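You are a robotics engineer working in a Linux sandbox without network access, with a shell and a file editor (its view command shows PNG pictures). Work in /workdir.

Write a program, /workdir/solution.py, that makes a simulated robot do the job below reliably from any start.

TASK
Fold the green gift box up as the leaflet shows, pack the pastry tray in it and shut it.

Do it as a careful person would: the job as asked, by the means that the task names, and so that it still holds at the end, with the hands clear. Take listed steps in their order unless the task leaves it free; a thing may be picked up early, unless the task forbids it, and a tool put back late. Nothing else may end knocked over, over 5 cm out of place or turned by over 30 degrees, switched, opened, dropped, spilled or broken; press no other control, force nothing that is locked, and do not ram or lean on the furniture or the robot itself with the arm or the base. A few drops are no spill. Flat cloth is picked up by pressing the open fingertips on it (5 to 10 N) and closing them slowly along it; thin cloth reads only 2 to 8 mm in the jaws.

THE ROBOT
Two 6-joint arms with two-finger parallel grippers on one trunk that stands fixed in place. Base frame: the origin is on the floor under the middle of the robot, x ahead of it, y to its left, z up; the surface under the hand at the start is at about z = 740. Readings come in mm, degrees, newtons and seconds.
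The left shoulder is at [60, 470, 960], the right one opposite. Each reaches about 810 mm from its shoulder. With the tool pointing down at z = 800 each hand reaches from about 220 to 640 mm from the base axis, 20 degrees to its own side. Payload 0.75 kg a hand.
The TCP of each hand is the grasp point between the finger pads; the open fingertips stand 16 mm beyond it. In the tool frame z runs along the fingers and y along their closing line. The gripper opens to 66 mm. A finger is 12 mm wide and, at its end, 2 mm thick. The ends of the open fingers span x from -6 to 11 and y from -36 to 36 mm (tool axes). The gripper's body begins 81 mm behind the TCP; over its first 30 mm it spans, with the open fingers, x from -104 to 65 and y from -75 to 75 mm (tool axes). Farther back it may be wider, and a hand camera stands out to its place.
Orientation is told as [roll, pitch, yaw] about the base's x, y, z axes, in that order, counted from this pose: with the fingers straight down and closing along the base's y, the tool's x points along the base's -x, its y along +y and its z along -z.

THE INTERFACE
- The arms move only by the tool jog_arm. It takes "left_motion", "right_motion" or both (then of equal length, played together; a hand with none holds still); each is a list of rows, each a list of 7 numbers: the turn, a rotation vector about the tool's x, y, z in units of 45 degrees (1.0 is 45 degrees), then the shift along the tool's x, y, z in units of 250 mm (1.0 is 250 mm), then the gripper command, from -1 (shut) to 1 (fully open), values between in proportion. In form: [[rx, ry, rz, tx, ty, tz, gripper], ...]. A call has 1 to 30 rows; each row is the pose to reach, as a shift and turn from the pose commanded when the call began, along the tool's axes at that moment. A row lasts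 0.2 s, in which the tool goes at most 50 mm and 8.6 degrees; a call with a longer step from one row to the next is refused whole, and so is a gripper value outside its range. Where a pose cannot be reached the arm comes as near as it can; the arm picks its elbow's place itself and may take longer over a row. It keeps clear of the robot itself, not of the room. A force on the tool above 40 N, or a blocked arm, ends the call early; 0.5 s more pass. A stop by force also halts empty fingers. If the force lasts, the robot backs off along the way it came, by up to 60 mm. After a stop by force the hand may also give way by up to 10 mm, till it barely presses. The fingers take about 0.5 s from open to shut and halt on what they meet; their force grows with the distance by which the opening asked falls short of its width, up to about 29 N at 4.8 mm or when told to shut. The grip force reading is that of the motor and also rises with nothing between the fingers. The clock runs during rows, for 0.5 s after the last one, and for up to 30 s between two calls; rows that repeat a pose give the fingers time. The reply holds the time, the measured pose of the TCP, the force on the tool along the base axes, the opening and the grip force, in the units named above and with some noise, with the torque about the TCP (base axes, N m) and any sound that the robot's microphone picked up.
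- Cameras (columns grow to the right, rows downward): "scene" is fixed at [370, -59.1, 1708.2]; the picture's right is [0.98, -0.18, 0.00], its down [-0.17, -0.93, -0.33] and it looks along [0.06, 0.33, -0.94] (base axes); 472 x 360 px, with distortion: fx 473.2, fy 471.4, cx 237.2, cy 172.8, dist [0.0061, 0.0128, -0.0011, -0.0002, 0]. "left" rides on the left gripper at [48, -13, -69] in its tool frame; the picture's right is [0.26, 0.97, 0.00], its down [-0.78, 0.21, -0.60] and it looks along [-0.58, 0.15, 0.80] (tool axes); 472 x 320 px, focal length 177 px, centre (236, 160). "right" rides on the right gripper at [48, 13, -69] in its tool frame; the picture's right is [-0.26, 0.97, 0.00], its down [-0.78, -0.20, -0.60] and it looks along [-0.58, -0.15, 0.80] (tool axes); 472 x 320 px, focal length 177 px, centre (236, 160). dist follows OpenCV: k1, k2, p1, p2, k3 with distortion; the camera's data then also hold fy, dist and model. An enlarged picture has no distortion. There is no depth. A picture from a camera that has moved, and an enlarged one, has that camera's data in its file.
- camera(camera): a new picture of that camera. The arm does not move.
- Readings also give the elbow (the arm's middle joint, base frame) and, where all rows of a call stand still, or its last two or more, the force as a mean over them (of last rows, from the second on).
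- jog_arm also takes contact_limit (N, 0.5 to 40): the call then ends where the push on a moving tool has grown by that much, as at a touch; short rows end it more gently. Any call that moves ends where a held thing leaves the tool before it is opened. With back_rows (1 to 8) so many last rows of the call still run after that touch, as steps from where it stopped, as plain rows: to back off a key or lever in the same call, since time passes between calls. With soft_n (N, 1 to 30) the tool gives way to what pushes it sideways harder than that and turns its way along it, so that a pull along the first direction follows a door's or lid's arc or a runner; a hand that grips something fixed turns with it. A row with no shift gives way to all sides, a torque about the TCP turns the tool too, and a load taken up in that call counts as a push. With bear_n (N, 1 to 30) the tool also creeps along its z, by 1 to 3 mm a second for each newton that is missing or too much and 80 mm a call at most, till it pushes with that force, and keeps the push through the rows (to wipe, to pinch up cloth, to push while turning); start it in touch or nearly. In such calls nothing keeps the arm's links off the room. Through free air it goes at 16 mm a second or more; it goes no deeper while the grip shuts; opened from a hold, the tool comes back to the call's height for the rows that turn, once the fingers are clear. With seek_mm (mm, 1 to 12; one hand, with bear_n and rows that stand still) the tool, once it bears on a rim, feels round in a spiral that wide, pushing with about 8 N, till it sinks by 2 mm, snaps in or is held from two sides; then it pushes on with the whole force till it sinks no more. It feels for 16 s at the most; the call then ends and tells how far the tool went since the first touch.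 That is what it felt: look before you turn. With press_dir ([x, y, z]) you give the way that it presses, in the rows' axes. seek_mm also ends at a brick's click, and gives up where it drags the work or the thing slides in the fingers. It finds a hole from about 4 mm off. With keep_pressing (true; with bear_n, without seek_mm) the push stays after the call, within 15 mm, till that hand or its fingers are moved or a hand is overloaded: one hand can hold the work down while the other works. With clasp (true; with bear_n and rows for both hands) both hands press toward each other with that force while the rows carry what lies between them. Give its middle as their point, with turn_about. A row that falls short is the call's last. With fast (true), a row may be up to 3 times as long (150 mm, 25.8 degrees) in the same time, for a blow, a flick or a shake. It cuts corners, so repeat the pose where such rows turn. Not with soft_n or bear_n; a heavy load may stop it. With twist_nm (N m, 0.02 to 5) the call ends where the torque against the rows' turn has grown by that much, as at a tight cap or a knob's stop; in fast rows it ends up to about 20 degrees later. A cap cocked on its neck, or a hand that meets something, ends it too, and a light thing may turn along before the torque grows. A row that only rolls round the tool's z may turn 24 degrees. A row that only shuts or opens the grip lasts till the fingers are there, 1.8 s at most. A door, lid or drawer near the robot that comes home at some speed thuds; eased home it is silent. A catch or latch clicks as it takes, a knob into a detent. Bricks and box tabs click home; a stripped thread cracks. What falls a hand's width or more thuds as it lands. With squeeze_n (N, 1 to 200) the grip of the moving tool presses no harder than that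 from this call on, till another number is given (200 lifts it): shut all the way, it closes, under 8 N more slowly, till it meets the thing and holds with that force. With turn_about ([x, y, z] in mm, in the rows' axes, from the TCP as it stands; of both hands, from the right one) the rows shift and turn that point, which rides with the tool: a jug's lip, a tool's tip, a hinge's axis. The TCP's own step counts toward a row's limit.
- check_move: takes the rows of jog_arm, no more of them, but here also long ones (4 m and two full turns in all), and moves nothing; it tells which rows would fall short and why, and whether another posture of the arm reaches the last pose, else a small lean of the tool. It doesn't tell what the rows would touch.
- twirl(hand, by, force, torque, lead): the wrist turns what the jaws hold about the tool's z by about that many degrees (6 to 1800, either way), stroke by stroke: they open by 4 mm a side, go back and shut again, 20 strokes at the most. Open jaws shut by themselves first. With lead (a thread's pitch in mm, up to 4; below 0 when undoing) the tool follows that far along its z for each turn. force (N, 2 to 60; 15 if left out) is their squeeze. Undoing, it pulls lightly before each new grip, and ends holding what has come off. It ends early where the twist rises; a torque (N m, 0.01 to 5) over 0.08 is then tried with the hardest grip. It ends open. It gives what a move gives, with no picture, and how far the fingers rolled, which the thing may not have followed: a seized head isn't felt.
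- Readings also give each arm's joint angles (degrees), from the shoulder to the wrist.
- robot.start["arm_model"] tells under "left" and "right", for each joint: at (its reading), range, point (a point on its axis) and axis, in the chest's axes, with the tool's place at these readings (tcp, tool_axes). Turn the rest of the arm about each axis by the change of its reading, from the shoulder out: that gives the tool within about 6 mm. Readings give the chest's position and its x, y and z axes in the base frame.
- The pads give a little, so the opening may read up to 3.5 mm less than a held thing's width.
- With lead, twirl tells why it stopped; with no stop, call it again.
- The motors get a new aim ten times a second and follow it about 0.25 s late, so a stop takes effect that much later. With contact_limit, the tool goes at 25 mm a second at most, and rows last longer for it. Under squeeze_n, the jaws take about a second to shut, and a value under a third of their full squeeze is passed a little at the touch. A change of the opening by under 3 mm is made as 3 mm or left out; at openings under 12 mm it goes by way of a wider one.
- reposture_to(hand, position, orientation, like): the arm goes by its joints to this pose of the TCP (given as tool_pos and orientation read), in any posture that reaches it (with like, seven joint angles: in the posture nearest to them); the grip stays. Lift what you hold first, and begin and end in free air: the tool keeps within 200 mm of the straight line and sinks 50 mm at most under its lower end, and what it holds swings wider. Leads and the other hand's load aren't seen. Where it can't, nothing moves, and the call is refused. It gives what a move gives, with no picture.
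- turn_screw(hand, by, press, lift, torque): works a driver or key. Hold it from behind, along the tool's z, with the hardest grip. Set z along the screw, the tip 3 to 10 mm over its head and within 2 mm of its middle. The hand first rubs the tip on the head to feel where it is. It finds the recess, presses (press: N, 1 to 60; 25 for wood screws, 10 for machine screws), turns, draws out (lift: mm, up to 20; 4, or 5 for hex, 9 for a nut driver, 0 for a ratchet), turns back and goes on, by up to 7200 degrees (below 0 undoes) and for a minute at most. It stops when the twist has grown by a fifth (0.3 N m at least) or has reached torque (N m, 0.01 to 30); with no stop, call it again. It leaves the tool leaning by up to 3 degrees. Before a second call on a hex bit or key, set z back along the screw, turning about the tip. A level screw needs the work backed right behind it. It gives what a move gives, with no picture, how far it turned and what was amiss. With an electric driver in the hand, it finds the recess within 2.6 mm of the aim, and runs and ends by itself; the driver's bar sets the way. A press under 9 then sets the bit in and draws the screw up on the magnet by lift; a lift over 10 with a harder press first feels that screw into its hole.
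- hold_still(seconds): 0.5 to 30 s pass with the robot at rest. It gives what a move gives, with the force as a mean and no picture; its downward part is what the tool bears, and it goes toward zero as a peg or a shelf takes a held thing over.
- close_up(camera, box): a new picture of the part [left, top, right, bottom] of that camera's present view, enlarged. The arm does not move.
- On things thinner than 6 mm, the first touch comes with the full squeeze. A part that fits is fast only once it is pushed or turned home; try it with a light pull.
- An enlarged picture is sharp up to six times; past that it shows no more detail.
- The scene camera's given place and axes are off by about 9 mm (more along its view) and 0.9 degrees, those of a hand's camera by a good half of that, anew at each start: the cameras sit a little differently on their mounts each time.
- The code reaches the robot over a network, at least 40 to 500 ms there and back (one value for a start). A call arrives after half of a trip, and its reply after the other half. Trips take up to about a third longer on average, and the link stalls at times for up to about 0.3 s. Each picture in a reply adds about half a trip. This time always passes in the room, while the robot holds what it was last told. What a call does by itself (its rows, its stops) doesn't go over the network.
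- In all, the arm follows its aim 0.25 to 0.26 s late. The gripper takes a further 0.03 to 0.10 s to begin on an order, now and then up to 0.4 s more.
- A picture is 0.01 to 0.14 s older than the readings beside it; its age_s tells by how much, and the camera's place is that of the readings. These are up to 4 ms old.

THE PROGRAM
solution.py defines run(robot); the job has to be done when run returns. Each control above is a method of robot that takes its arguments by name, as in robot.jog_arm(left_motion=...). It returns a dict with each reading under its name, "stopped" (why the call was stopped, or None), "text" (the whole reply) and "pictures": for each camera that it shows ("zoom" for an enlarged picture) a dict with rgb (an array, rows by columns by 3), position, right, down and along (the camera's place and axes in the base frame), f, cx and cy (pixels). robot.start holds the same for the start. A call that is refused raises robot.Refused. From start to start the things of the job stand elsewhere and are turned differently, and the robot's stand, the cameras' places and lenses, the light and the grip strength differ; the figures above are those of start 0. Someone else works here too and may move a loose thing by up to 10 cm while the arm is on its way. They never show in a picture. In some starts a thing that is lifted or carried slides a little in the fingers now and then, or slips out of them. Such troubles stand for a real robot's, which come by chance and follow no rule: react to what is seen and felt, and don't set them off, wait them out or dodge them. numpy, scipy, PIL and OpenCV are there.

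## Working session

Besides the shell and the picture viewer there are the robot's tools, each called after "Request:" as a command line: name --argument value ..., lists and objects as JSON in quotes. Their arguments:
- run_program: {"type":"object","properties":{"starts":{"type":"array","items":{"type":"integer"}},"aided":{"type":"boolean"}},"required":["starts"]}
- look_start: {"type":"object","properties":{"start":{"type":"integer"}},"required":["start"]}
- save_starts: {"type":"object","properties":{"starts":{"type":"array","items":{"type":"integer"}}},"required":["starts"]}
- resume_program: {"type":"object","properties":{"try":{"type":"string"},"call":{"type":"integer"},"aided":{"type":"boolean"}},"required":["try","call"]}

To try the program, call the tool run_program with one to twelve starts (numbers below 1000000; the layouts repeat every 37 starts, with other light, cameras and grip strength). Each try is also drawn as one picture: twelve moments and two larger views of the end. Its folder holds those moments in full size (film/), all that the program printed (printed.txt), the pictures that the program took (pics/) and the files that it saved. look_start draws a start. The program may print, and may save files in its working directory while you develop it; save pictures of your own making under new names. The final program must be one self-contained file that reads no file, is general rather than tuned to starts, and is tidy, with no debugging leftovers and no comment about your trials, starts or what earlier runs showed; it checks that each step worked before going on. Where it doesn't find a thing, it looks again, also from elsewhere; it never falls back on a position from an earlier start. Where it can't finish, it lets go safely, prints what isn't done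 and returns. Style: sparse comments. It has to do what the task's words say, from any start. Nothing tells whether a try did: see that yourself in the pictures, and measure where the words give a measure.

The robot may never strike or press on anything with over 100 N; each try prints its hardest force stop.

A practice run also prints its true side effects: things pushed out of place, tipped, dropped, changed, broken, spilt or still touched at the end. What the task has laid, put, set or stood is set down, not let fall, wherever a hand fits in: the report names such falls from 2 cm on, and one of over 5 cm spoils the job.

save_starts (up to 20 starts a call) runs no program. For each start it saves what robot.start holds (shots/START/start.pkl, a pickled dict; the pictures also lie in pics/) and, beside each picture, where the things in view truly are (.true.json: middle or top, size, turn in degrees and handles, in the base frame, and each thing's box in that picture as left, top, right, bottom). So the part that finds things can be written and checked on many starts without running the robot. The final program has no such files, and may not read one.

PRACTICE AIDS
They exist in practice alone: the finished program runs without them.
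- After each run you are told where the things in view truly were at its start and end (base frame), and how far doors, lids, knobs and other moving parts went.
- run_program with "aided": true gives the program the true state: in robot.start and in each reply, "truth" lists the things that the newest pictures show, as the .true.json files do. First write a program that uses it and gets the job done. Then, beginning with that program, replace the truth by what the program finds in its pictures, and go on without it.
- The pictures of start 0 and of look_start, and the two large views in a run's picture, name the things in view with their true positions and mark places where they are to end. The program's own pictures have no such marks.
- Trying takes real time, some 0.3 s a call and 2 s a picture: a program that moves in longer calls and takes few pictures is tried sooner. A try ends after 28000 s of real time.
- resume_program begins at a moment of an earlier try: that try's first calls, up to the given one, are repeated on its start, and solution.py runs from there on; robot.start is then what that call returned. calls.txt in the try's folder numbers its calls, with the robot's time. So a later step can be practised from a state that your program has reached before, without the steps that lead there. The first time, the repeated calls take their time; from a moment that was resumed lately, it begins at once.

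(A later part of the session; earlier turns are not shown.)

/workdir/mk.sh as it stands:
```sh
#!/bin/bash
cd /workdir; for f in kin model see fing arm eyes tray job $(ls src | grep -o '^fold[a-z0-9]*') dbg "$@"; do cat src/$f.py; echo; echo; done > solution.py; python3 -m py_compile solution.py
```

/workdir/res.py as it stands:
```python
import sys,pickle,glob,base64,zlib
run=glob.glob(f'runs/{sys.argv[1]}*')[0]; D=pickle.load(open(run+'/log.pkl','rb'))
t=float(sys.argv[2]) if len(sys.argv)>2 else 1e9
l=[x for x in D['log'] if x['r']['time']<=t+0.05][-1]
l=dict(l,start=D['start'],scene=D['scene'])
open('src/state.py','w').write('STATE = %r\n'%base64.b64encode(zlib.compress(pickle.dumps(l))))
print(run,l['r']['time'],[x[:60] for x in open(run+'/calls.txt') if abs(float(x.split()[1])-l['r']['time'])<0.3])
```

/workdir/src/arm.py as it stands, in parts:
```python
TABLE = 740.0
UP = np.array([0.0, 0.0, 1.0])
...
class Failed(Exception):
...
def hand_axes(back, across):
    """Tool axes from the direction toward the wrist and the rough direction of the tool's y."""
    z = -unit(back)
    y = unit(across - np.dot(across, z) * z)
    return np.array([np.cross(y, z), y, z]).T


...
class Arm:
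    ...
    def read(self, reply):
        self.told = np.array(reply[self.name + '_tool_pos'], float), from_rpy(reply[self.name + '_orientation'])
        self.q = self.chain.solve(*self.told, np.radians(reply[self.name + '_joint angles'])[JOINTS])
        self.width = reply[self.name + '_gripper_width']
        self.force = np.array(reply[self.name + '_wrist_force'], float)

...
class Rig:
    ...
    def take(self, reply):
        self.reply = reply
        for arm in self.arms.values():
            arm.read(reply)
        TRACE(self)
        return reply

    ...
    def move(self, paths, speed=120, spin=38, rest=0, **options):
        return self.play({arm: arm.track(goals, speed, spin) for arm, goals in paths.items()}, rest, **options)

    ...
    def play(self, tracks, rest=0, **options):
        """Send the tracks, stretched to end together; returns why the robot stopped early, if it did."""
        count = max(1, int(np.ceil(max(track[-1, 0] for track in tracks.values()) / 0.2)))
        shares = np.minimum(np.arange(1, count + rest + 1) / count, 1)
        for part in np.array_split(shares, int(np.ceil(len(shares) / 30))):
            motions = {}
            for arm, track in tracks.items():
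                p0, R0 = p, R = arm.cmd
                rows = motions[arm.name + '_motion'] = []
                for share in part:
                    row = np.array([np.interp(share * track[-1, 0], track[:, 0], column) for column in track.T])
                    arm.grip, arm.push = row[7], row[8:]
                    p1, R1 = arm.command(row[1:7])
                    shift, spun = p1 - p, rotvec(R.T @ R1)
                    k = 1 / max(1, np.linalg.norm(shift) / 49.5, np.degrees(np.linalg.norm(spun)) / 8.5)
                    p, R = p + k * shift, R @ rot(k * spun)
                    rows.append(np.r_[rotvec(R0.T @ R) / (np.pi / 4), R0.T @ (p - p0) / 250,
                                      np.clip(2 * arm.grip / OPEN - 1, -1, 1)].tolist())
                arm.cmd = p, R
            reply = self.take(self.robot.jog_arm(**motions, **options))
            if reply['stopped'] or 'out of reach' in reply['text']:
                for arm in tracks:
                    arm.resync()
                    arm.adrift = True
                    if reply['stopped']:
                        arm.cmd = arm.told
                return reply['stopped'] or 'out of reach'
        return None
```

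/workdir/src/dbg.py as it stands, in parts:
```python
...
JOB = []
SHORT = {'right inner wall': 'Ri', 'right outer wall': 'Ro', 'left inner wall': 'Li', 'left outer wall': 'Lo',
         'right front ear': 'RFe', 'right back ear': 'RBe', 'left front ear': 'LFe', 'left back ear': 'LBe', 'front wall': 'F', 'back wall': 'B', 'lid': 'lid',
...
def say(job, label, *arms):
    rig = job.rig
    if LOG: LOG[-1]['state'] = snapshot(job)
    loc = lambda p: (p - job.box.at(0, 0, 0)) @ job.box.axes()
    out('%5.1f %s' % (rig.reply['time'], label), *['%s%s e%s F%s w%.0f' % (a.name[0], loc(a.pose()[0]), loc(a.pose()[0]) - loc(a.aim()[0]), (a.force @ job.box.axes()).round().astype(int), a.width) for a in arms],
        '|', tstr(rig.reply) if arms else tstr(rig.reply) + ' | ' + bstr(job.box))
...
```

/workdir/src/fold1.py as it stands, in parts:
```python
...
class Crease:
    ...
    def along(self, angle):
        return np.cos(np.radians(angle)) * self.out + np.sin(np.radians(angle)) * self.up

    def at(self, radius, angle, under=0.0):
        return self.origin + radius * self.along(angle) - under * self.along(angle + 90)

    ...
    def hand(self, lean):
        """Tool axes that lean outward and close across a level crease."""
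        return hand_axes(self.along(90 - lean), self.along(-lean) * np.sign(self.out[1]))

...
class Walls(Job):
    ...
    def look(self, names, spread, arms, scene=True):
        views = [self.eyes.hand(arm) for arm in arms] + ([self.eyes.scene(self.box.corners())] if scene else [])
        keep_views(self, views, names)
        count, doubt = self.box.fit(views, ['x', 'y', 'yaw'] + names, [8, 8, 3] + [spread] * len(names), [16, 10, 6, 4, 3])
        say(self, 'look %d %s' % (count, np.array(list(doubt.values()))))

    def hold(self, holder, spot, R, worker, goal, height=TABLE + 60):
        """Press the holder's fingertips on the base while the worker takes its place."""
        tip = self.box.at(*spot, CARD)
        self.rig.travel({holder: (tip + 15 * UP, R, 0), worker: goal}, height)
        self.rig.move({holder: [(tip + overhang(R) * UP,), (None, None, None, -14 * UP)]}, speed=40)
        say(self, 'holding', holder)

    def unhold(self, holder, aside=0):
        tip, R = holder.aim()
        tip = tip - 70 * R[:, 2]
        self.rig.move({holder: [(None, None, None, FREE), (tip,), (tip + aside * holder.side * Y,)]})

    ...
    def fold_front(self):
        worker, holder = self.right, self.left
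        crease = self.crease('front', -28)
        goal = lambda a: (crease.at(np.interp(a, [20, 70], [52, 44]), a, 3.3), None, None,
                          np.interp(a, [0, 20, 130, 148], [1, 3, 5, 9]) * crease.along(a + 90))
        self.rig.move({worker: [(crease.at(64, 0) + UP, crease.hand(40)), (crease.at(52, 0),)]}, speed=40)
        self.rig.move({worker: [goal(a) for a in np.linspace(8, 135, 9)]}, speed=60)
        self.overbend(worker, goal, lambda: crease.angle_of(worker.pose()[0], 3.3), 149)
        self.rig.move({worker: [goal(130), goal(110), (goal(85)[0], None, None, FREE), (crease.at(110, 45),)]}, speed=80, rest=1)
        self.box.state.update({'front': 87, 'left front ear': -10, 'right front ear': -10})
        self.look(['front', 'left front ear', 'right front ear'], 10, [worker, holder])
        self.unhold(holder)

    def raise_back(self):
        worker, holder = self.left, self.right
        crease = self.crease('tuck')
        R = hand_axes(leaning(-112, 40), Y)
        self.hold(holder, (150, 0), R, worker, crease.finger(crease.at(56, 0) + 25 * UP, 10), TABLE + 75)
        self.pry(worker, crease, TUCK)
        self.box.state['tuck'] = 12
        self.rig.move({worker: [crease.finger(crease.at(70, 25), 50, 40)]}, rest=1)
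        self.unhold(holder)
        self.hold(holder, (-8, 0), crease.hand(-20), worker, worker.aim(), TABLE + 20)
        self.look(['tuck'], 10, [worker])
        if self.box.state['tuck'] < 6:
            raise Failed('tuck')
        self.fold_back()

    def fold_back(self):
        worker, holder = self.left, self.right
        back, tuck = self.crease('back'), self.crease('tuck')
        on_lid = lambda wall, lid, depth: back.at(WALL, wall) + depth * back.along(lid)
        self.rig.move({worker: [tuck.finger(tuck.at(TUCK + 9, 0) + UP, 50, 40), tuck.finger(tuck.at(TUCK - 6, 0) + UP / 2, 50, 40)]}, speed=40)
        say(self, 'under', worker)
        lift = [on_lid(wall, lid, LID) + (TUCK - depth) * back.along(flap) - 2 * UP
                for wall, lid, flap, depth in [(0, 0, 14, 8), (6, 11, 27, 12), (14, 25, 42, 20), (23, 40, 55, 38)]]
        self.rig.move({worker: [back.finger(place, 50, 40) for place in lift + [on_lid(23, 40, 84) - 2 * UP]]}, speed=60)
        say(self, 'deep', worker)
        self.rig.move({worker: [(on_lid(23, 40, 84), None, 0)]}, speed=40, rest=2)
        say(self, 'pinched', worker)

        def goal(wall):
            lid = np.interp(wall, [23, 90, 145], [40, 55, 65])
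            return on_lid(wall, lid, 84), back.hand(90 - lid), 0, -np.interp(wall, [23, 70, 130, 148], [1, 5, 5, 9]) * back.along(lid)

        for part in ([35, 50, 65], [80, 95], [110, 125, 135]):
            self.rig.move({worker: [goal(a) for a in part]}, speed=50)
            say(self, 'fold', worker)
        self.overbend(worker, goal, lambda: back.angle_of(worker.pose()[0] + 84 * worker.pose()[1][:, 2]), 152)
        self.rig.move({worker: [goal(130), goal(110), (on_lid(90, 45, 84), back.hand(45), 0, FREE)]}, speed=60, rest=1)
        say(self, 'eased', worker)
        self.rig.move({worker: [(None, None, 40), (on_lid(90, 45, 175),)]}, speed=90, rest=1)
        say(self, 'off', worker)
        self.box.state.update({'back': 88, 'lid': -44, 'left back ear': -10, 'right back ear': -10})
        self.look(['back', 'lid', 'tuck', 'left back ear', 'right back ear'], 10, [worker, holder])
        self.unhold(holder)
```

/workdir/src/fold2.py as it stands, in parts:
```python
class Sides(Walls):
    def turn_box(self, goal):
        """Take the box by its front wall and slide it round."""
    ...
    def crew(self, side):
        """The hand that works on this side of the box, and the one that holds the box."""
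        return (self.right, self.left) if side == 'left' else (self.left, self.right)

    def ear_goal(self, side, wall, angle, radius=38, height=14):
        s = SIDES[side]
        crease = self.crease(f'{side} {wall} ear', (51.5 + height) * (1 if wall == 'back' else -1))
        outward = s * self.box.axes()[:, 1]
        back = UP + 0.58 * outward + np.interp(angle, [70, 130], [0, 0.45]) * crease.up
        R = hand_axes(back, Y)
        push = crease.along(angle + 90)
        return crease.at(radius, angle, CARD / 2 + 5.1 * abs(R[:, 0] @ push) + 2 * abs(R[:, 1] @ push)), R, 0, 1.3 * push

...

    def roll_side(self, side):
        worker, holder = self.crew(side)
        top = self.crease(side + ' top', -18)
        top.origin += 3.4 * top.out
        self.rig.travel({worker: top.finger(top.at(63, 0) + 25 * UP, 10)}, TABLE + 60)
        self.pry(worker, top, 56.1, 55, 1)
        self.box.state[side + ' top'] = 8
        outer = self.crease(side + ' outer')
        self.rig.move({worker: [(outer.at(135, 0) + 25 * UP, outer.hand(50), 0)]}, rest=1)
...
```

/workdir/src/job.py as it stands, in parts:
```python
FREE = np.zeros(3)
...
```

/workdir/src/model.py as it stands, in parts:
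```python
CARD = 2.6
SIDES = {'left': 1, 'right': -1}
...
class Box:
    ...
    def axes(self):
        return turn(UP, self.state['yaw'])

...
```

```bash
cd /workdir
python3 - <<'E'
s=open('src/arm.py').read()
s=s.replace("""                return reply['stopped'] or 'out of reach'
        return None""","""                raise Failed(reply['stopped'] or 'a pose was out of reach')""")
open('src/arm.py','w').write(s)
s=open('src/fold2.py').read()
a=s.index("    def ear_goal("); b=s.index("    def roll_side(")
s=s[:a]+'''    def ear_goal(self, side, wall, angle, radius=38):
        crease = self.crease(f'{side} {wall} ear', 68.5 * (1 if wall == 'back' else -1))
        outward = SIDES[side] * self.box.axes()[:, 1]
        back = UP + np.interp(angle, [20, 110], [1, 0.58]) * outward + np.interp(angle, [70, 130], [0, 0.45]) * crease.up
        R = hand_axes(back, Y)
        push = crease.along(angle + 90)
        tip = crease.at(radius, angle, CARD / 2 + 5.1 * abs(R[:, 0] @ push) + 2 * abs(R[:, 1] @ push))
        return np.r_[tip[:2], TABLE + np.interp(angle, [60, 150], [18, 10])], R, 0, 1.3 * push * (angle > -10)

    def fold_ears(self, side):
        worker, holder = self.crew(side)
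        outward = SIDES[side] * self.box.axes()[:, 1]
        for wall in 'front', 'back':
            name = f'{side} {wall} ear'
            tip, R = self.ear_goal(side, wall, self.box.state[name] - 20)[:2]
            start = tip + 25 * outward + 20 * UP, R, 0
            if wall == 'front':
                self.hold(holder, (-12, -40 * SIDES[side]), self.crease(side + ' outer').hand(-20), worker, start, TABLE + 85)
            else:
                self.rig.move({worker: [(start[0] + 15 * outward, R)]})
            self.rig.move({worker: [(tip + 20 * outward,), (tip,)]}, speed=80)
            say(self, 'behind', worker)
            for part in ([0, 20, 40, 60, 80], [100, 120, 135, 148]):
                self.rig.move({worker: [self.ear_goal(side, wall, a) for a in part]}, speed=60)
                say(self, 'swept', worker)
            self.rig.take(self.robot.hold_still(seconds=3))
            say(self, 'held', worker)
            tip, R = self.ear_goal(side, wall, 60)[:2]
            self.rig.move({worker: [self.ear_goal(side, wall, a) for a in (130, 110, 90)]
                           + [(tip, R, 0, FREE), (tip + 45 * outward + 20 * UP,)]}, speed=80)
            self.box.state[name] = 85
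            say(self, 'left', worker)
        self.look(['front', 'back', 'lid', f'{side} front ear', f'{side} back ear'], 8, [worker, holder])

'''+s[b:]
open('src/fold2.py','w').write(s)
E
cat > src/e.py <<'E'
def script(job):
    job.fold_ears('right')
    job.unhold(job.right)
    job.fold_ears('left')
E
python3 res.py 031 169.8; ./mk.sh state e
```

```text
runs/031_start3 169.8 ['103 169.8 s jog_arm\n', '104 169.8 s camera\n', '105 169.9 s camera\n', '106 170.0 s close_up\n']
```

Request:
resume_program --try "runs/031_start3" --call 103 --aided true

```text
start 3: the program ran to its end; ended at 228 s after 33 calls; force stops 0; side effects: gift box is still touched; picture: runs/032_start3/film.png
truly, at the start (base frame, mm): green gift box middle [316.0, 35.0, 741.0], turned -95.0 degrees; pastry tray middle [406.0, -260.0, 754.0], turned -105.0 degrees; green gift box inside top [320.0, 35.0, 743.0], turned -95.0 degrees; green gift box left outer wall middle [326.0, 151.0, 741.0], turned to -0.0 degrees (shut 90.0, open 0.0); green gift box left back ear middle [403.0, 136.0, 741.0], turned to 0.0 degrees (shut 90.0, open 0.0); green gift box left wall top middle [329.0, 182.0, 741.0], turned to -0.0 degrees (shut 90.0, open 0.0); green gift box back wall middle [395.0, 29.0, 741.0], turned to -0.0 degrees (shut 90.0, open 0.0); green gift box left front ear middle [248.0, 149.0, 741.0], turned to -0.0 degrees (shut 90.0, open 0.0); green gift box left inner wall middle [331.0, 212.0, 741.0], turned to -0.0 degrees (shut 90.0, open 0.0); green gift box front wall middle [238.0, 42.0, 741.0], turned to 0.0 degrees (shut 90.0, open 0.0); green gift box left lid wing middle [481.0, 118.0, 741.0], turned to 0.0 degrees (shut 90.0, open 0.0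); green gift box lid middle [472.0, 22.0, 741.0], turned to -0.0 degrees (shut 90.0, open 0.0); green gift box right outer wall middle [306.0, -80.0, 741.0], turned to -0.0 degrees (shut 90.0, open 0.0); green gift box right back ear middle [384.0, -78.0, 741.0], turned to 0.0 degrees (shut 90.0, open 0.0); green gift box right front ear middle [230.0, -65.0, 741.0], turned to -0.0 degrees (shut 90.0, open 0.0); green gift box right wall top middle [303.0, -111.0, 741.0], turned to -0.0 degrees (shut 90.0, open 0.0)
truly, at the end (base frame, mm): green gift box middle [363.0, 5.0, 741.0], turned 90.0 degrees; pastry tray middle [486.0, -326.0, 754.0], turned -90.0 degrees; green gift box inside top [359.0, 5.0, 743.0], turned 90.0 degrees; green gift box right front ear middle [396.0, 93.0, 771.0], turned to 82.8 degrees (shut 90.0, open 0.0); green gift box left inner wall middle [364.0, -172.0, 742.0], turned to 0.0 degrees (shut 90.0, open 0.0); green gift box left wall top middle [364.0, -142.0, 742.0], turned to -0.0 degrees (shut 90.0, open 0.0); green gift box front wall middle [419.0, 5.0, 768.0], turned to 79.6 degrees (shut 90.0, open 0.0); green gift box right back ear middle [325.0, 91.0, 773.0], turned to 85.8 degrees (shut 90.0, open 0.0); green gift box right outer wall middle [362.0, 121.0, 742.0], turned to 0.3 degrees (shut 90.0, open 0.0); green gift box left outer wall middle [364.0, -111.0, 742.0], turned to 0.2 degrees (shut 90.0, open 0.0); green gift box left back ear middle [326.0, -82.0, 773.0], turned to 86.5 degrees (shut 90.0, open 0.0); green gift box back wall middle [304.0, 4.0, 768.0], turned to 73.5 degrees (shut 90.0, open 0.0); green gift box right wall top middle [362.0, 151.0, 742.0], turned to -0.1 degrees (shut 90.0, open 0.0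); green gift box left front ear middle [398.0, -81.0, 771.0], turned to 87.9 degrees (shut 90.0, open 0.0); green gift box left lid wing middle [255.0, -93.0, 823.0], turned to 0.1 degrees (shut 90.0, open 0.0); green gift box right inner wall middle [361.0, 181.0, 742.0], turned to 0.1 degrees (shut 90.0, open 0.0)
truly, parts that move: green gift box left outer wall turns from 90 (shut) to 0 (open) degrees: -0 at the start, -0 to 0.3 on the way, 0.2 at the end; green gift box left back ear turns from 90 (shut) to 0 (open) degrees: 0 at the start, -11.2 to 152.2 on the way, 86.5 at the end; green gift box left wall top turns from 90 (shut) to 0 (open) degrees: -0 at the start, -0 to -0 on the way, -0 at the end; green gift box back wall turns from 90 (shut) to 0 (open) degrees: -0 at the start, -0 to 83.4 on the way, 73.5 at the end; green gift box left front ear turns from 90 (shut) to 0 (open) degrees: -0 at the start, -12 to 154.9 on the way, 87.9 at the end; green gift box left inner wall turns from 90 (shut) to 0 (open) degrees: -0 at the start, -0 to -0 on the way, 0 at the end; green gift box front wall turns from 90 (shut) to 0 (open) degrees: 0 at the start, 0 to 89.8 on the way, 79.6 at the end; green gift box left lid wing turns from 90 (shut) to 0 (open) degrees: 0 at the start, 0 to 0.2 on the way, 0.1 at the end
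```

```bash
cd /workdir && ./lg
```

```text
== runs/032_start3
175.2 holding r[-10.9  39.8   2.4] e[ 1.1 -0.2 -0.9] F[-1  0 13] w0 | box 360,3,741 y180 t0 RFe=-12 LFe=-12 LBe=-10 F=86 B=78 lid=-38
176.3 behind l[ -77.9 -113.9   20. ] e[-0.6  0.7  2. ] F[ 7 -5  5] w0 | box 360,3,741 y180 t0 RFe=-12 RBe=-10 LFe=-12 LBe=-10 F=86 B=78 lid=-38
178.3 swept l[-15.2 -94.4  17.2] e[0.8 1.  1. ] F[-6  4 -7] w0 | box 360,3,741 y180 t0 RFe=80 RBe=-10 LFe=-12 LBe=-10 F=90 B=78
179.7 swept l[-29.4 -52.7  14.5] e[-1.7  3.2  4.3] F[ 4 -5  5] w0 | box 360,3,741 y180 t0 RFe=153 RBe=-10 LFe=-12 LBe=-10 F=80 B=78 lid=-38
183.2 held l[-30.4 -51.3  14.9] e[-2.7  4.5  4.7] F[ 3 -4  6] w0 | box 360,3,741 y180 t0 RFe=155 RBe=-10 LFe=-12 LBe=-10 F=80 B=78 lid=-38
185.4 left l[ -22.3 -152.8   37.6] e[ 0.1  0.7 -0.4] F[-6  5 -5] w0 | box 360,3,741 y180 t0 RFe=88 RBe=-10 LFe=-12 LBe=-10 F=80 B=78 lid=-38
188.5 behind l[  76.8 -122.7   17.4] e[-2.2 -8.1 -0.6] F[  8 -20  12] w0 | box 360,1,741 y181 t0 RFe=88 RBe=-7 LFe=-12 LBe=-10 F=80 B=76
190.6 swept l[ 18.1 -94.   18.5] e[-0.9  1.3  2.3] F[ 5 -7  4] w0 | box 361,0,741 y181 t0 RFe=88 RBe=76 LFe=-12 LBe=-10 F=80 B=83
191.9 swept l[ 31.7 -54.1  12.4] e[0.9 1.5 2.2] F[ 7 -8  4] w0 | box 361,0,741 y181 t0 RFe=88 RBe=151 LFe=-12 LBe=-10 F=80 B=75 lid=-38
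195.5 held l[ 31.8 -53.6  12.3] e[1.1 2.  2.1] F[ 4 -6  3] w0 | box 361,0,741 y181 t0 RFe=88 RBe=151 LFe=-12 LBe=-10 F=80 B=75 lid=-38
197.7 left l[  26.5 -153.1   38.6] e[1.2 0.4 0.6] F[-6  5 -5] w0 | box 361,0,741 y181 t0 RFe=88 RBe=86 LFe=-12 LBe=-10 F=80 B=74
197.7 look 387 [0.2 0.2 0.1 0.5 0.5 0.7 5.7 7.4] | box 361,0,741 y181 t0 RFe=88 RBe=86 LFe=-12 LBe=-10 F=80 B=74 | est 356.5,-3.1 y180.5 F=80 B=74 lid=-39 tuck=9 LFe=-13 LBe=-10 RFe=88 RBe=86
204.6 holding l[-11.4 -41.5   2.9] e[ 0.6 -1.5 -0.4] F[-1  0 15] w0 | box 361,1,741 y181 t0 RFe=83 RBe=86 LFe=-12 F=80 B=74 lid=-39
205.8 behind r[-81.9 113.   20.7] e[-2.3 -0.7  2.7] F[6 3 3] w0 | box 361,1,741 y181 t0 RFe=83 RBe=86 LFe=-12 F=80 B=74 lid=-39
207.8 swept r[-17.5  94.7  16.3] e[ 0.6 -0.7  0.1] F[-5 -3 -7] w0 | box 361,1,741 y181 t0 RFe=83 RBe=86 LFe=78 LBe=-10 F=88 B=74
209.4 swept r[-31.6  49.3  16.9] e[-1.7 -6.3  6.7] F[3 4 6] w0 | box 361,1,741 y181 t0 RFe=83 RBe=86 LFe=154 LBe=-10 F=80 B=74 lid=-39
212.9 held r[-31.8  49.1  16.7] e[-1.9 -6.5  6.5] F[4 4 5] w0 | box 361,1,741 y181 t0 RFe=83 RBe=86 LFe=155 LBe=-10 F=80 B=74 lid=-39
215.1 left r[-23.4 154.   37.1] e[ 1.2  0.4 -0.9] F[-6 -4 -4] w0 | box 361,1,741 y181 t0 RFe=83 RBe=86 LFe=88 LBe=-10 F=80 B=74 lid=-39
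218.2 behind r[ 78.5 122.2  16.6] e[-0.9  7.4 -1.4] F[10 18 12] w0 | box 363,4,741 y181 t0 RFe=83 RBe=86 LFe=88 LBe=-11 F=80 B=71
220.2 swept r[18.8 94.6 18.8] e[-1.8 -0.7  2.6] F[6 6 4] w0 | box 363,5,741 y180 t0 RFe=83 RBe=86 LFe=88 LBe=73 F=80 B=82
221.6 swept r[31.7 54.6 13.1] e[-0.6 -1.   2.9] F[5 6 3] w0 | box 363,5,741 y180 t0 RFe=83 RBe=86 LFe=88 LBe=152 F=80 B=74 lid=-39
225.2 held r[31.6 53.2 12.9] e[-0.7 -2.4  2.8] F[1 1 2] w0 | box 363,5,741 y180 t0 RFe=83 RBe=86 LFe=88 LBe=152 F=80 B=74 lid=-39
227.3 left r[ 27.9 153.5  38.2] e[1.  0.  0.2] F[-5 -4 -5] w0 | box 363,5,741 y180 t0 RFe=83 RBe=86 LFe=88 LBe=86 F=80 B=74
227.3 look 376 [0.2 0.2 0.1 0.5 0.5 0.8 6.5 7.9] | box 363,5,741 y180 t0 RFe=83 RBe=86 LFe=88 LBe=86 F=80 B=74 | est 358.0,1.2 y180.3 F=80 B=74 lid=-39 tuck=9 LFe=87 LBe=84 RFe=88 RBe=86
```

```bash
cd /workdir
sed -i 's/self.box.state\[name\] - 20)/self.box.state[name] - 30)/' src/fold2.py
cat > src/e.py <<'E'
def script(job):
    job.roll_side('left')
E
python3 res.py 032; ./mk.sh state e
```

```text
runs/032_start3 227.3 ['133 227.3 s jog_arm\n', '134 227.4 s camera\n', '135 227.5 s camera\n', '136 227.6 s close_up\n']
```

Request:
resume_program --try "runs/032_start3" --call 133 --aided true

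```text
start 3: the program ran to its end; ended at 259 s after 23 calls; force stops 0; side effects: gift box flap is still touched; picture: runs/033_start3/film.png
truly, at the start (base frame, mm): green gift box middle [316.0, 35.0, 741.0], turned -95.0 degrees; pastry tray middle [406.0, -260.0, 754.0], turned -105.0 degrees; green gift box inside top [320.0, 35.0, 743.0], turned -95.0 degrees; green gift box left outer wall middle [326.0, 151.0, 741.0], turned to -0.0 degrees (shut 90.0, open 0.0); green gift box left back ear middle [403.0, 136.0, 741.0], turned to 0.0 degrees (shut 90.0, open 0.0); green gift box left wall top middle [329.0, 182.0, 741.0], turned to -0.0 degrees (shut 90.0, open 0.0); green gift box back wall middle [395.0, 29.0, 741.0], turned to -0.0 degrees (shut 90.0, open 0.0); green gift box left front ear middle [248.0, 149.0, 741.0], turned to -0.0 degrees (shut 90.0, open 0.0); green gift box left inner wall middle [331.0, 212.0, 741.0], turned to -0.0 degrees (shut 90.0, open 0.0); green gift box front wall middle [238.0, 42.0, 741.0], turned to 0.0 degrees (shut 90.0, open 0.0); green gift box left lid wing middle [481.0, 118.0, 741.0], turned to 0.0 degrees (shut 90.0, open 0.0); green gift box lid middle [472.0, 22.0, 741.0], turned to -0.0 degrees (shut 90.0, open 0.0); green gift box right outer wall middle [306.0, -80.0, 741.0], turned to -0.0 degrees (shut 90.0, open 0.0); green gift box right back ear middle [384.0, -78.0, 741.0], turned to 0.0 degrees (shut 90.0, open 0.0); green gift box right front ear middle [230.0, -65.0, 741.0], turned to -0.0 degrees (shut 90.0, open 0.0); green gift box right wall top middle [303.0, -111.0, 741.0], turned to -0.0 degrees (shut 90.0, open 0.0)
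truly, at the end (base frame, mm): green gift box middle [409.0, -34.0, 765.0], turned 88.0 degrees; pastry tray middle [486.0, -326.0, 754.0], turned -90.0 degrees; green gift box inside top [405.0, -34.0, 765.0], turned 88.0 degrees; green gift box left wall top middle [384.0, -157.0, 806.0], turned to 27.3 degrees (shut 90.0, open 0.0); green gift box left inner wall middle [375.0, -137.0, 824.0], turned to 62.0 degrees (shut 90.0, open 0.0); green gift box left outer wall middle [396.0, -140.0, 784.0], turned to 50.6 degrees (shut 90.0, open 0.0); green gift box left front ear middle [423.0, -121.0, 807.0], turned to 87.9 degrees (shut 90.0, open 0.0); green gift box right inner wall middle [414.0, 143.0, 768.0], turned to 0.8 degrees (shut 90.0, open 0.0); green gift box left lid wing middle [270.0, -126.0, 781.0], turned to 0.1 degrees (shut 90.0, open 0.0); green gift box left back ear middle [357.0, -119.0, 775.0], turned to 84.6 degrees (shut 90.0, open 0.0); green gift box right wall top middle [414.0, 113.0, 767.0], turned to 0.9 degrees (shut 90.0, open 0.0); green gift box right outer wall middle [413.0, 82.0, 766.0], turned to 0.8 degrees (shut 90.0, open 0.0); green gift box right lid wing middle [277.0, 67.0, 781.0], turned to 0.4 degrees (shut 90.0, open 0.0); green gift box right front ear middle [429.0, 53.0, 808.0], turned to 82.8 degrees (shut 90.0, open 0.0); green gift box right back ear middle [363.0, 54.0, 776.0], turned to 85.5 degrees (shut 90.0, open 0.0); green gift box front wall middle [447.0, -36.0, 815.0], turned to 79.3 degrees (shut 90.0, open 0.0)
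truly, parts that move: green gift box left outer wall turns from 90 (shut) to 0 (open) degrees: -0 at the start, -0.1 to 93.3 on the way, 50.6 at the end; green gift box left back ear turns from 90 (shut) to 0 (open) degrees: 0 at the start, -11.2 to 152.2 on the way, 84.6 at the end; green gift box left wall top turns from 90 (shut) to 0 (open) degrees: -0 at the start, -0.2 to 56.2 on the way, 27.3 at the end; green gift box back wall turns from 90 (shut) to 0 (open) degrees: -0 at the start, -0 to 83.4 on the way, 74.2 at the end; green gift box left front ear turns from 90 (shut) to 0 (open) degrees: -0 at the start, -12 to 154.9 on the way, 87.9 at the end; green gift box left inner wall turns from 90 (shut) to 0 (open) degrees: -0 at the start, -0.2 to 117.9 on the way, 62 at the end; green gift box front wall turns from 90 (shut) to 0 (open) degrees: 0 at the start, 0 to 89.8 on the way, 79.3 at the end; green gift box left lid wing turns from 90 (shut) to 0 (open) degrees: 0 at the start, 0 to 0.2 on the way, 0.1 at the end
```

```bash
cd /workdir && ./lg
```

```text
== runs/033_start3
232.5 bearing r[-18.  169.4   5.4] e[ 0.  -0.9 -0.8] F[ 6 14  6] w66 | box 363,5,741 y180 t0 RFe=83 RBe=86 LFe=88 LBe=86 F=80 B=74 lid=-39
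235.3 pried r[-19.7 146.9  50.6] e[-1.7  1.1 -0.1] F[1 7 0] w66 | box 363,5,741 y181 t0 Li=43 RFe=83 RBe=86 LFe=88 LBe=86 F=80 B=74
238.4 look 390 [0.1 0.2 0.1 0.4] | box 363,5,741 y181 t0 Li=16 RFe=83 RBe=86 LFe=88 LBe=86 F=80 B=74 lid=-39 | est 358.4,1.8 y180.6 F=80 B=74 lid=-39 tuck=9 LFe=87 LBe=84 Li=8 RFe=88 RBe=86
240.4 under r[ -3.4 199.    2.4] e[-3.4  3.8  0.6] F[6 6 5] w0 | box 363,5,741 y181 t0 Li=16 RFe=83 RBe=86 LFe=88 LBe=86 F=80 B=74 lid=-39
242.2 roll (30, 35, 33, 52, 25) r[ -2.7 167.2  52.2] e[-2.7  2.6  0.4] F[ 1  5 -5] w25 | box 363,5,741 y181 t0 Li=42 Lo=19 RFe=83 RBe=86 LFe=88 LBe=86 F=80 B=74
244.0 roll (65, 70, 35, 55, 58) r[ -4.3 104.8  60.6] e[-4.3  0.5  2.4] F[5 4 5] w58 | box 363,5,741 y181 t0 Li=31 Lo=79 RFe=83 RBe=86 LFe=88 LBe=86 F=80 B=74
245.2 roll (80, 90, 35, 52, 58) r[-4.3 78.2 49.8] e[-4.3  0.7  4.2] F[6 7 5] w58 | box 363,5,741 y181 t0 Li=42 Lo=93 RFe=83 RBe=86 LFe=108 LBe=101 F=79 B=74
246.3 roll (90, 110, 35) r[-4.8 68.5 40.5] e[-4.8 -0.9  5. ] F[1 3 0] w49 | box 363,5,741 y181 t0 Li=49 Lo=93 RFe=83 RBe=86 LFe=106 LBe=101 F=79 B=74
247.5 roll (90, 135, 35) r[-5.1 72.6 33.8] e[-5.1 -0.3  5.6] F[4 6 5] w36 | box 363,5,741 y181 t0 Li=72 Lo=92 RFe=83 RBe=86 LFe=100 LBe=100 F=79 B=74
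249.0 roll (90, 155, 35) r[-5.6 76.6 31.5] e[-5.6 -1.   7.5] F[3 8 7] w25 | box 363,5,741 y181 t0 Li=100 Lo=91 RFe=83 RBe=86 LFe=94 LBe=95 F=79 B=74
253.2 pinched r[-5.2 79.7 30.6] e[-5.2 -5.1  9.2] F[4 5 6] w14 | box 363,7,742 y181 t0 Li=118 Lo=90 RFe=83 RBe=86 LFe=89 LBe=90 F=79 B=74
254.7 opened r[-3.8 80.4 27.3] e[-3.8 -4.4  5.9] F[-1  0  3] w30 | box 362,2,741 y180 t0 Li=106 Lo=89 RFe=83 RBe=86 LFe=89 LBe=89 F=79 B=74
259.2 look 36 [3.6 1.5 0.4 4.2 3.8 4.2 8.  8. ] | box 409,-34,765 y178 t28 Ri=1 Ro=1 Li=62 Lo=51 RFe=83 RBe=86 LFe=88 LBe=85 F=79 | est 354.3,-3.4 y180.1 F=80 B=73 lid=-39 tuck=9 LFe=90 LBe=90 Lo=90 Li=90 RFe=88 RBe=86
```

```bash
cd /workdir
python3 - <<'E'
s=open('src/dbg.py').read()
s=s.replace("SHORT = {","SHORT = {'left wall top': 'Lt', 'right wall top': 'Rt', ")
open('src/dbg.py','w').write(s)
s=open('src/fold1.py').read()
s=s.replace("3.3), 149)","3.3), 153)").replace("[0, 20, 130, 148], [1, 3, 5, 9]","[0, 20, 130, 150], [1, 3, 5, 10]")
s=s.replace("'front': 87, 'left front ear': -10, 'right front ear': -10","'front': 89, 'left front ear': -20, 'right front ear': -20")
s=s.replace("(-8, 0), crease.hand(-20)","(-11, 0), crease.hand(-22)")
s=s.replace("[23, 90, 145], [40, 55, 65]","[23, 90, 155], [40, 55, 71]").replace("[23, 70, 130, 148], [1, 5, 5, 9]","[23, 70, 130, 150], [1, 5, 5, 10]")
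s=s.replace("[:, 2]), 152)","[:, 2]), 157)")
s=s.replace("(on_lid(90, 45, 84), back.hand(45), 0, FREE)]}, speed=60, rest=1)","(on_lid(96, 78, 84), back.hand(12), 0, FREE)]}, speed=60, rest=3)")
s=s.replace("[(None, None, 40), (on_lid(90, 45, 175),)]","[(on_lid(90, 60, 84), back.hand(30)), (None, None, 40), (on_lid(90, 60, 175),)]")
s=s.replace("'lid': -44, 'left back ear': -10, 'right back ear': -10","'lid': -32, 'left back ear': -26, 'right back ear': -26")
open('src/fold1.py','w').write(s)
E
cat > src/e.py <<'E'
def script(job):
    job.look(['front'], 10, [job.right, job.left])
    job.fold_front()
    job.raise_back()
    job.turn_box([380, 0, 180])
    job.fold_ears('right')
    job.unhold(job.right)
    job.fold_ears('left')
    job.roll_side('left')
E
python3 res.py 024 92.4; ./mk.sh state e
```

```text
runs/024_start3 92.4 ['58 92.4 s jog_arm\n', '59 92.5 s camera\n', '60 92.6 s camera\n', '61 92.7 s close_up\n']
```

Request:
resume_program --try "runs/024_start3" --call 58 --aided true

```text
start 3: the program ran to its end; ended at 260 s after 103 calls; force stops 0; side effects: none; picture: runs/034_start3/film.png
truly, at the start (base frame, mm): green gift box middle [316.0, 35.0, 741.0], turned -95.0 degrees; pastry tray middle [406.0, -260.0, 754.0], turned -105.0 degrees; green gift box inside top [320.0, 35.0, 743.0], turned -95.0 degrees; green gift box left outer wall middle [326.0, 151.0, 741.0], turned to -0.0 degrees (shut 90.0, open 0.0); green gift box left back ear middle [403.0, 136.0, 741.0], turned to 0.0 degrees (shut 90.0, open 0.0); green gift box left wall top middle [329.0, 182.0, 741.0], turned to -0.0 degrees (shut 90.0, open 0.0); green gift box back wall middle [395.0, 29.0, 741.0], turned to -0.0 degrees (shut 90.0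, open 0.0); green gift box left front ear middle [248.0, 149.0, 741.0], turned to -0.0 degrees (shut 90.0, open 0.0); green gift box left inner wall middle [331.0, 212.0, 741.0], turned to -0.0 degrees (shut 90.0, open 0.0); green gift box front wall middle [238.0, 42.0, 741.0], turned to 0.0 degrees (shut 90.0, open 0.0); green gift box left lid wing middle [481.0, 118.0, 741.0], turned to 0.0 degrees (shut 90.0, open 0.0); green gift box lid middle [472.0, 22.0, 741.0], turned to -0.0 degrees (shut 90.0, open 0.0); green gift box right outer wall middle [306.0, -80.0, 741.0], turned to -0.0 degrees (shut 90.0, open 0.0); green gift box right back ear middle [384.0, -78.0, 741.0], turned to 0.0 degrees (shut 90.0, open 0.0); green gift box right front ear middle [230.0, -65.0, 741.0], turned to -0.0 degrees (shut 90.0, open 0.0); green gift box right wall top middle [303.0, -111.0, 741.0], turned to -0.0 degrees (shut 90.0, open 0.0)
truly, at the end (base frame, mm): green gift box middle [428.0, -22.0, 742.0], turned 86.0 degrees; pastry tray middle [486.0, -326.0, 754.0], turned -90.0 degrees; green gift box inside top [424.0, -22.0, 743.0], turned 86.0 degrees; green gift box left wall top middle [419.0, -145.0, 787.0], turned to 50.8 degrees (shut 90.0, open 0.0); green gift box left inner wall middle [421.0, -125.0, 808.0], turned to 37.3 degrees (shut 90.0, open 0.0); green gift box left lid wing middle [302.0, -110.0, 805.0], turned to 0.1 degrees (shut 90.0, open 0.0); green gift box left outer wall middle [420.0, -128.0, 762.0], turned to 49.1 degrees (shut 90.0, open 0.0); green gift box right inner wall middle [442.0, 154.0, 742.0], turned to 0.5 degrees (shut 90.0, open 0.0); green gift box left back ear middle [344.0, -123.0, 749.0], turned to 0.3 degrees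 (shut 90.0, open 0.0); green gift box right lid wing middle [317.0, 84.0, 805.0], turned to 0.4 degrees (shut 90.0, open 0.0); green gift box left front ear middle [454.0, -110.0, 770.0], turned to 86.9 degrees (shut 90.0, open 0.0); green gift box right wall top middle [440.0, 124.0, 742.0], turned to 0.6 degrees (shut 90.0, open 0.0); green gift box right back ear middle [360.0, 91.0, 749.0], turned to 1.3 degrees (shut 90.0, open 0.0); green gift box right outer wall middle [437.0, 94.0, 742.0], turned to -0.0 degrees (shut 90.0, open 0.0); green gift box tuck flap middle [279.0, -11.0, 870.0], turned to -25.3 degrees (shut 90.0, open 0.0); green gift box right front ear middle [468.0, 65.0, 770.0], turned to 76.9 degrees (shut 90.0, open 0.0)
truly, parts that move: green gift box left outer wall turns from 90 (shut) to 0 (open) degrees: -0 at the start, -0 to 92.2 on the way, 49.1 at the end; green gift box left back ear turns from 90 (shut) to 0 (open) degrees: 0 at the start, 0 to 0.4 on the way, 0.3 at the end; green gift box left wall top turns from 90 (shut) to 0 (open) degrees: -0 at the start, -0.1 to 90.2 on the way, 50.8 at the end; green gift box back wall turns from 90 (shut) to 0 (open) degrees: -0 at the start, -0 to 44.7 on the way, 16.7 at the end; green gift box left front ear turns from 90 (shut) to 0 (open) degrees: -0 at the start, -48.2 to 157.9 on the way, 86.9 at the end; green gift box left inner wall turns from 90 (shut) to 0 (open) degrees: -0 at the start, -0.2 to 73 on the way, 37.3 at the end; green gift box front wall turns from 90 (shut) to 0 (open) degrees: 0 at the start, 0 to 151.9 on the way, 83.5 at the end; green gift box left lid wing turns from 90 (shut) to 0 (open) degrees: 0 at the start, 0 to 0.2 on the way, 0.1 at the end
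```

```bash
cd /workdir && ./lg
```

```text
== runs/034_start3
 92.4 look 398 [0.3 0.2 0.1 0.3] | box 360,13,741 y88 t0 F=11 | est 355.5,10.0 y88.2 F=12
 98.9 over 153 150 r[-13.7 -29.5  26.7] e[ 0.1 -1.5  2.5] F[-13   5  12] w0 | box 361,14,741 y89 t0 RFe=-26 LFe=-26 F=146
100.2 over 156 153 r[-12.4 -29.5  24.6] e[ 0.4 -1.5  2.2] F[-10   5  13] w0 | box 361,14,741 y89 t0 RFe=-40 LFe=-40 F=150
104.8 held 155 r[-11.4 -29.6  23.3] e[ 1.3 -1.6  0.9] F[-9  3 10] w0 | box 361,14,741 y89 t0 RFe=-48 LFe=-48 F=152
107.7 look 454 [0.3 0.2 0.1 0.5 2.  1.5] | box 361,14,741 y89 t0 RFe=-23 LFe=-23 F=88 | est 356.1,10.2 y88.4 F=90 LFe=-24 RFe=-24
114.8 holding r[149.6   3.2   4.5] e[-0.4  3.2 -0.7] F[-2  0 12] w0 | box 360,12,742 y89 t0 F=88
118.0 bearing l[219.3   0.3   5.9] e[-3.1  0.3 -0.2] F[11  7  6] w66 | box 360,11,742 y89 t0 F=88
120.3 pried l[211.6  -0.8  31.1] e[ 3.8 -0.8 -3.3] F[12  1 -4] w66 | box 360,10,742 y88 t0 F=88 tuck=32
129.0 holding r[-13.2   0.6   2.2] e[-2.2  0.6 -1.1] F[ 1 -1 14] w0 | box 360,12,741 y88 t0 RFe=-23 LFe=-23 F=80 tuck=10
129.0 look 321 [0.3 0.2 0.1 2.4] | box 360,12,741 y88 t0 RFe=-23 LFe=-23 F=80 tuck=10 | est 355.4,8.4 y88.3 F=90 tuck=15 LFe=-24 RFe=-24
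131.1 under l[236.3  -1.1  18.1] e[ 0.3 -1.1  1. ] F[2 5 4] w40 | box 360,12,741 y88 t0 RFe=-23 LFe=-23 F=80 tuck=10
134.1 deep l[167.3  -6.9  89.2] e[13.7 -6.9 -0.9] F[14  8  9] w40 | box 360,10,741 y88 t0 Lo=1 RFe=-23 LFe=-23 F=80 B=9 lid=31 tuck=12
135.6 pinched l[170.6  -3.4  76. ] e[ 4.1 -3.4 -0.8] F[ 1 -3  4] w2 | box 360,10,741 y88 t0 Lo=1 RFe=-23 LFe=-23 F=80 B=16 lid=25 tuck=5
137.4 fold l[139.3  -2.9 110.3] e[ 9.9 -2.9 -4.7] F[11  4 -2] w3 | box 360,10,741 y88 t0 Lo=1 RFe=-23 LFe=-23 F=80 B=34 lid=27 tuck=-4
138.8 fold l[103.6  -2.4 122. ] e[10.2 -2.4 -3.9] F[16  9  7] w6 | box 360,10,741 y88 t0 Lo=1 RFe=-23 LFe=-23 F=80 B=34 lid=50 tuck=-21
140.4 fold l[ 56.6  -1.5 110.9] e[ 9.9 -1.5 -6.1] F[16  8  4] w10 | box 360,10,741 y88 t0 Lo=1 RFe=-23 LFe=-23 F=80 B=29 lid=86 tuck=-42
142.4 over 157 164 l[39.9 -1.4 91.7] e[ 11.7  -1.4 -10.5] F[16  5  4] w10 | box 360,10,741 y88 t0 Lo=1 RFe=-23 LFe=-23 F=80 B=21 lid=109 tuck=-52
147.0 held 165 l[39.2 -1.4 91.5] e[ 11.   -1.4 -10.7] F[12  5  4] w10 | box 360,10,741 y88 t0 Lo=1 RFe=-23 LFe=-23 F=80 B=21 lid=109 tuck=-54
149.6 eased l[ 69.7  -1.8 133.3] e[ 6.5 -1.8 -4.9] F[11  8 -5] w3 | box 360,10,742 y88 t0 Lo=1 RFe=-23 LFe=-23 F=80 B=45 lid=56 tuck=-30
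152.5 off l[138.7  -0.3 207. ] e[-0.3 -0.3 -0.8] F[-1  0 -5] w40 | box 360,10,741 y88 t0 Lo=1 RFe=-23 LFe=-23 F=80 B=18 lid=61 tuck=-25
152.5 look 171 [ 0.5  0.3  0.1  2.1  3.6  2.2 10.   2.8] | box 360,10,741 y88 t0 Lo=1 RFe=-23 LFe=-23 F=80 B=18 lid=61 tuck=-25 | est 355.9,6.6 y87.8 F=90 B=85 lid=-41 tuck=20 LFe=-24 LBe=-26 RFe=-24 RBe=-23
159.7 gripped r[-54.6  44.2  31.4] e[-1.6 -0.8 -0.6] F[-3  1  3] w2 | box 361,6,741 y88 t0 RFe=-23 LFe=-23 F=90 B=17 lid=60
163.7 turned r[-46.8 -80.2  37.1] e[ 1.8 -1.2  5.1] F[-11   9   1] w2 | box 387,5,745 y180 t3 RFe=-23 LFe=-23 F=87 B=17 lid=60
169.1 look 409 [0.2 0.2 0.1 0.4 1.5 2.2] | box 387,5,741 y180 t0 RFe=-23 LFe=-23 | est 382.7,1.5 y180.0 F=88 B=83 lid=-43 tuck=20 LFe=-24 LBe=-26 RFe=-24 RBe=-23
174.9 holding r[-11.7  40.5   2.2] e[ 0.3  0.5 -1.1] F[ 0 -1 13] w0 | box 387,5,741 y180 t0 RFe=-23 LFe=-23 F=87 B=17 lid=60
176.0 behind l[ -87.3 -102.4   20.4] e[-1.2  0.3  2.4] F[ 8 -6  4] w0 | box 387,5,741 y180 t0 RFe=-23 LFe=-23 F=87 B=17 lid=60
178.2 swept l[-14.7 -94.2  16.5] e[0.7 1.2 0.3] F[-6  3 -7] w0 | box 387,5,741 y180 t0 RFe=80 LFe=-23 F=90 B=17
179.7 swept l[-30.8 -54.7  14.1] e[-3.7  1.2  3.9] F[ 5 -5  5] w0 | box 387,5,741 y180 t0 RFe=153 LFe=-23 F=82 B=17 lid=60
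183.3 held l[-31.5 -53.9  14.2] e[-4.4  2.   4.1] F[ 4 -6  5] w0 | box 387,4,741 y180 t0 RFe=154 LFe=-23 F=82 B=17 lid=60
185.4 left l[ -21.7 -153.    37. ] e[ 0.2  0.6 -1. ] F[-6  5 -6] w0 | box 387,4,741 y180 t0 RFe=87 LFe=-23 F=82 B=17 lid=60
188.4 behind l[  86.6 -103.3   19.3] e[-0.3  0.2  1.3] F[ 3 -6  4] w0 | box 387,4,741 y180 t0 RFe=87 LFe=-23 F=82 B=17 lid=60
190.6 swept l[ 16.7 -93.   19.6] e[-0.4  2.3  3.4] F[ 5 -5  2] w0 | box 387,4,741 y180 t0 RFe=87 LFe=-23 F=82 B=17
192.0 swept l[ 33.3 -51.8  13.5] e[4.5 3.9 3.3] F[ 8 -7  3] w0 | box 387,4,741 y180 t0 RFe=88 LFe=-23 F=82 B=17 lid=60
195.6 held l[ 33.4 -50.9  13.5] e[4.6 4.8 3.3] F[ 6 -6  2] w0 | box 387,4,741 y180 t0 RFe=87 LFe=-23 F=82 B=17 lid=60
197.7 left l[  24.2 -153.4   38. ] e[ 0.7  0.2 -0. ] F[-5  5 -6] w0 | box 387,4,741 y180 t0 RFe=78 LFe=-23 F=82 B=17
197.7 look 286 [0.3 0.2 0.1 0.5 2.1 3.1 4.5 8. ] | box 387,4,741 y180 t0 RFe=78 LFe=-23 F=82 B=17 | est 382.4,1.2 y180.1 F=82 B=85 lid=-46 tuck=20 LFe=-24 LBe=-26 RFe=83 RBe=85
204.7 holding l[-10.9 -41.5   2.9] e[ 1.1 -1.5 -0.4] F[ 2 -3 15] w0 | box 387,4,741 y180 t0 RFe=78 LFe=-23 F=82 B=17 lid=60
205.8 behind r[-89.4 103.3  20.4] e[-1.9  0.3  2.4] F[7 4 4] w0 | box 387,4,741 y180 t0 RFe=78 LFe=-23 F=82 B=17 lid=60
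208.0 swept r[-16.9  94.7  16.3] e[ 0.7 -0.7  0.1] F[-7 -3 -7] w0 | box 387,4,741 y180 t0 RFe=77 LFe=80 F=88 B=17
209.4 swept r[-33.   53.7  15.1] e[-3.7 -2.1  5. ] F[6 5 5] w0 | box 387,4,741 y180 t0 RFe=77 LFe=157 F=82 B=17 lid=60
212.9 held r[-33.6  53.3  15.3] e[-4.3 -2.4  5.1] F[4 4 4] w0 | box 387,4,741 y180 t0 RFe=77 LFe=158 F=81 B=17 lid=60
215.1 left r[-23.5 153.8  37.3] e[ 0.5  0.2 -0.7] F[-6 -4 -6] w0 | box 387,4,741 y180 t0 RFe=77 LFe=90 F=81 B=17 lid=60
218.2 behind r[ 85.1 100.5  19.4] e[-2.2 -1.4  1.4] F[3 4 5] w0 | box 387,4,741 y180 t0 RFe=77 LFe=90 F=81 B=17 lid=60
220.4 swept r[15.3 93.3 19.7] e[-1.1 -2.   3.5] F[6 4 2] w0 | box 387,4,741 y180 t0 RFe=77 LFe=90 F=81 B=17
221.8 swept r[30.7 52.5 13.3] e[ 2.6 -3.2  3.2] F[7 7 3] w0 | box 387,4,741 y180 t0 RFe=77 LFe=93 F=84 B=17 lid=60
225.4 held r[30.9 52.2 13.4] e[ 2.8 -3.5  3.2] F[6 5 3] w0 | box 387,4,741 y180 t0 RFe=77 LFe=93 F=84 B=17 lid=60
227.6 left r[ 23.8 153.8  37.8] e[ 1.   0.3 -0.2] F[-4 -5 -5] w0 | box 387,4,741 y180 t0 RFe=77 LFe=80 F=84 B=17
227.6 look 235 [0.3 0.2 0.1 0.5 1.9 2.8 5.6 8. ] | box 387,4,741 y180 t0 RFe=77 LFe=80 F=84 B=17 | est 381.8,0.9 y180.0 F=84 B=87 lid=-48 tuck=20 LFe=84 LBe=85 RFe=83 RBe=85
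233.1 bearing r[-18.2 169.4   5.4] e[-0.2 -0.9 -0.7] F[ 5 13  5] w66 | box 386,4,741 y180 t0 RFe=77 LFe=80 F=84 B=17 lid=60
235.9 pried r[-17.9 143.1  48.6] e[ 0.1 -2.8 -2.1] F[-1  3 -4] w66 | box 387,6,741 y180 t0 Lt=16 Li=42 Lo=1 RFe=77 LFe=80 F=84 B=17
239.0 look 304 [0.2 0.3 0.1 0.2] | box 387,5,741 y180 t0 Lt=3 Li=17 RFe=77 LFe=80 F=84 B=17 lid=60 | est 381.8,2.1 y180.1 F=84 B=87 lid=-48 tuck=20 LFe=84 LBe=85 Li=10 RFe=83 RBe=85
241.0 under r[ -2.8 195.5   3.5] e[-2.8  0.3  1.7] F[4 2 5] w0 | box 387,5,741 y180 t0 Lt=3 Li=17 RFe=77 LFe=80 F=84 B=17 lid=60
242.8 roll (30, 35, 33, 52, 25) r[ -2.1 168.9  50.5] e[-2.1  4.3 -1.3] F[ 1  5 -6] w25 | box 387,5,741 y180 t0 Lt=15 Li=38 Lo=18 RFe=77 LFe=80 F=84 B=17 lid=60
244.7 roll (65, 70, 35, 55, 58) r[ -4.4 104.6  60.6] e[-4.4  0.4  2.4] F[7 4 4] w58 | box 387,5,741 y180 t0 Lt=11 Li=30 Lo=78 RFe=77 LFe=87 F=84 B=17
245.8 roll (80, 90, 35, 52, 58) r[-4.8 79.  50.1] e[-4.8  1.5  4.4] F[5 7 5] w58 | box 387,5,741 y180 t0 Lt=23 Li=41 Lo=92 RFe=77 LFe=108 F=83 B=17
247.0 roll (90, 110, 35) r[-4.9 68.9 40.5] e[-4.9 -0.5  5. ] F[4 5 3] w49 | box 387,5,741 y180 t0 Lt=55 Li=44 Lo=92 RFe=77 LFe=105 F=83 B=17
248.1 roll (90, 135, 35) r[-5.7 73.4 33.2] e[-5.7  0.5  4.9] F[5 6 3] w34 | box 387,5,741 y180 t0 Lt=82 Li=46 Lo=91 RFe=77 LFe=96 F=83 B=17
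249.6 roll (90, 155, 35) r[-5.7 78.1 28.8] e[-5.7  0.6  4.8] F[3 7 5] w23 | box 387,6,741 y180 t0 Lt=89 Li=63 Lo=89 RFe=77 LFe=90 F=83 B=17
253.8 pinched r[-4.  79.3 30.2] e[-4.  -5.5  8.8] F[6 6 5] w16 | box 386,8,742 y180 t0 Lt=90 Li=73 Lo=89 RFe=77 LFe=89 F=84 B=17
255.1 opened r[-4.3 80.6 28.2] e[-4.3 -4.2  6.8] F[2 3 4] w30 | box 387,3,741 y180 t0 Lt=86 Li=62 Lo=88 RFe=77 LFe=89 F=84 B=17
259.6 look 4 [5.2 5.5 2.1 6.  4.6 7.  8.  8. ] | box 428,-22,742 y176 t0 Lt=51 Rt=1 Li=37 Lo=49 RFe=77 RBe=1 LFe=87 tuck=-25 | est 384.1,2.9 y179.6 F=82 B=88 lid=-47 tuck=20 LFe=90 LBe=90 Lo=90 Li=90 RFe=83 RBe=85
```

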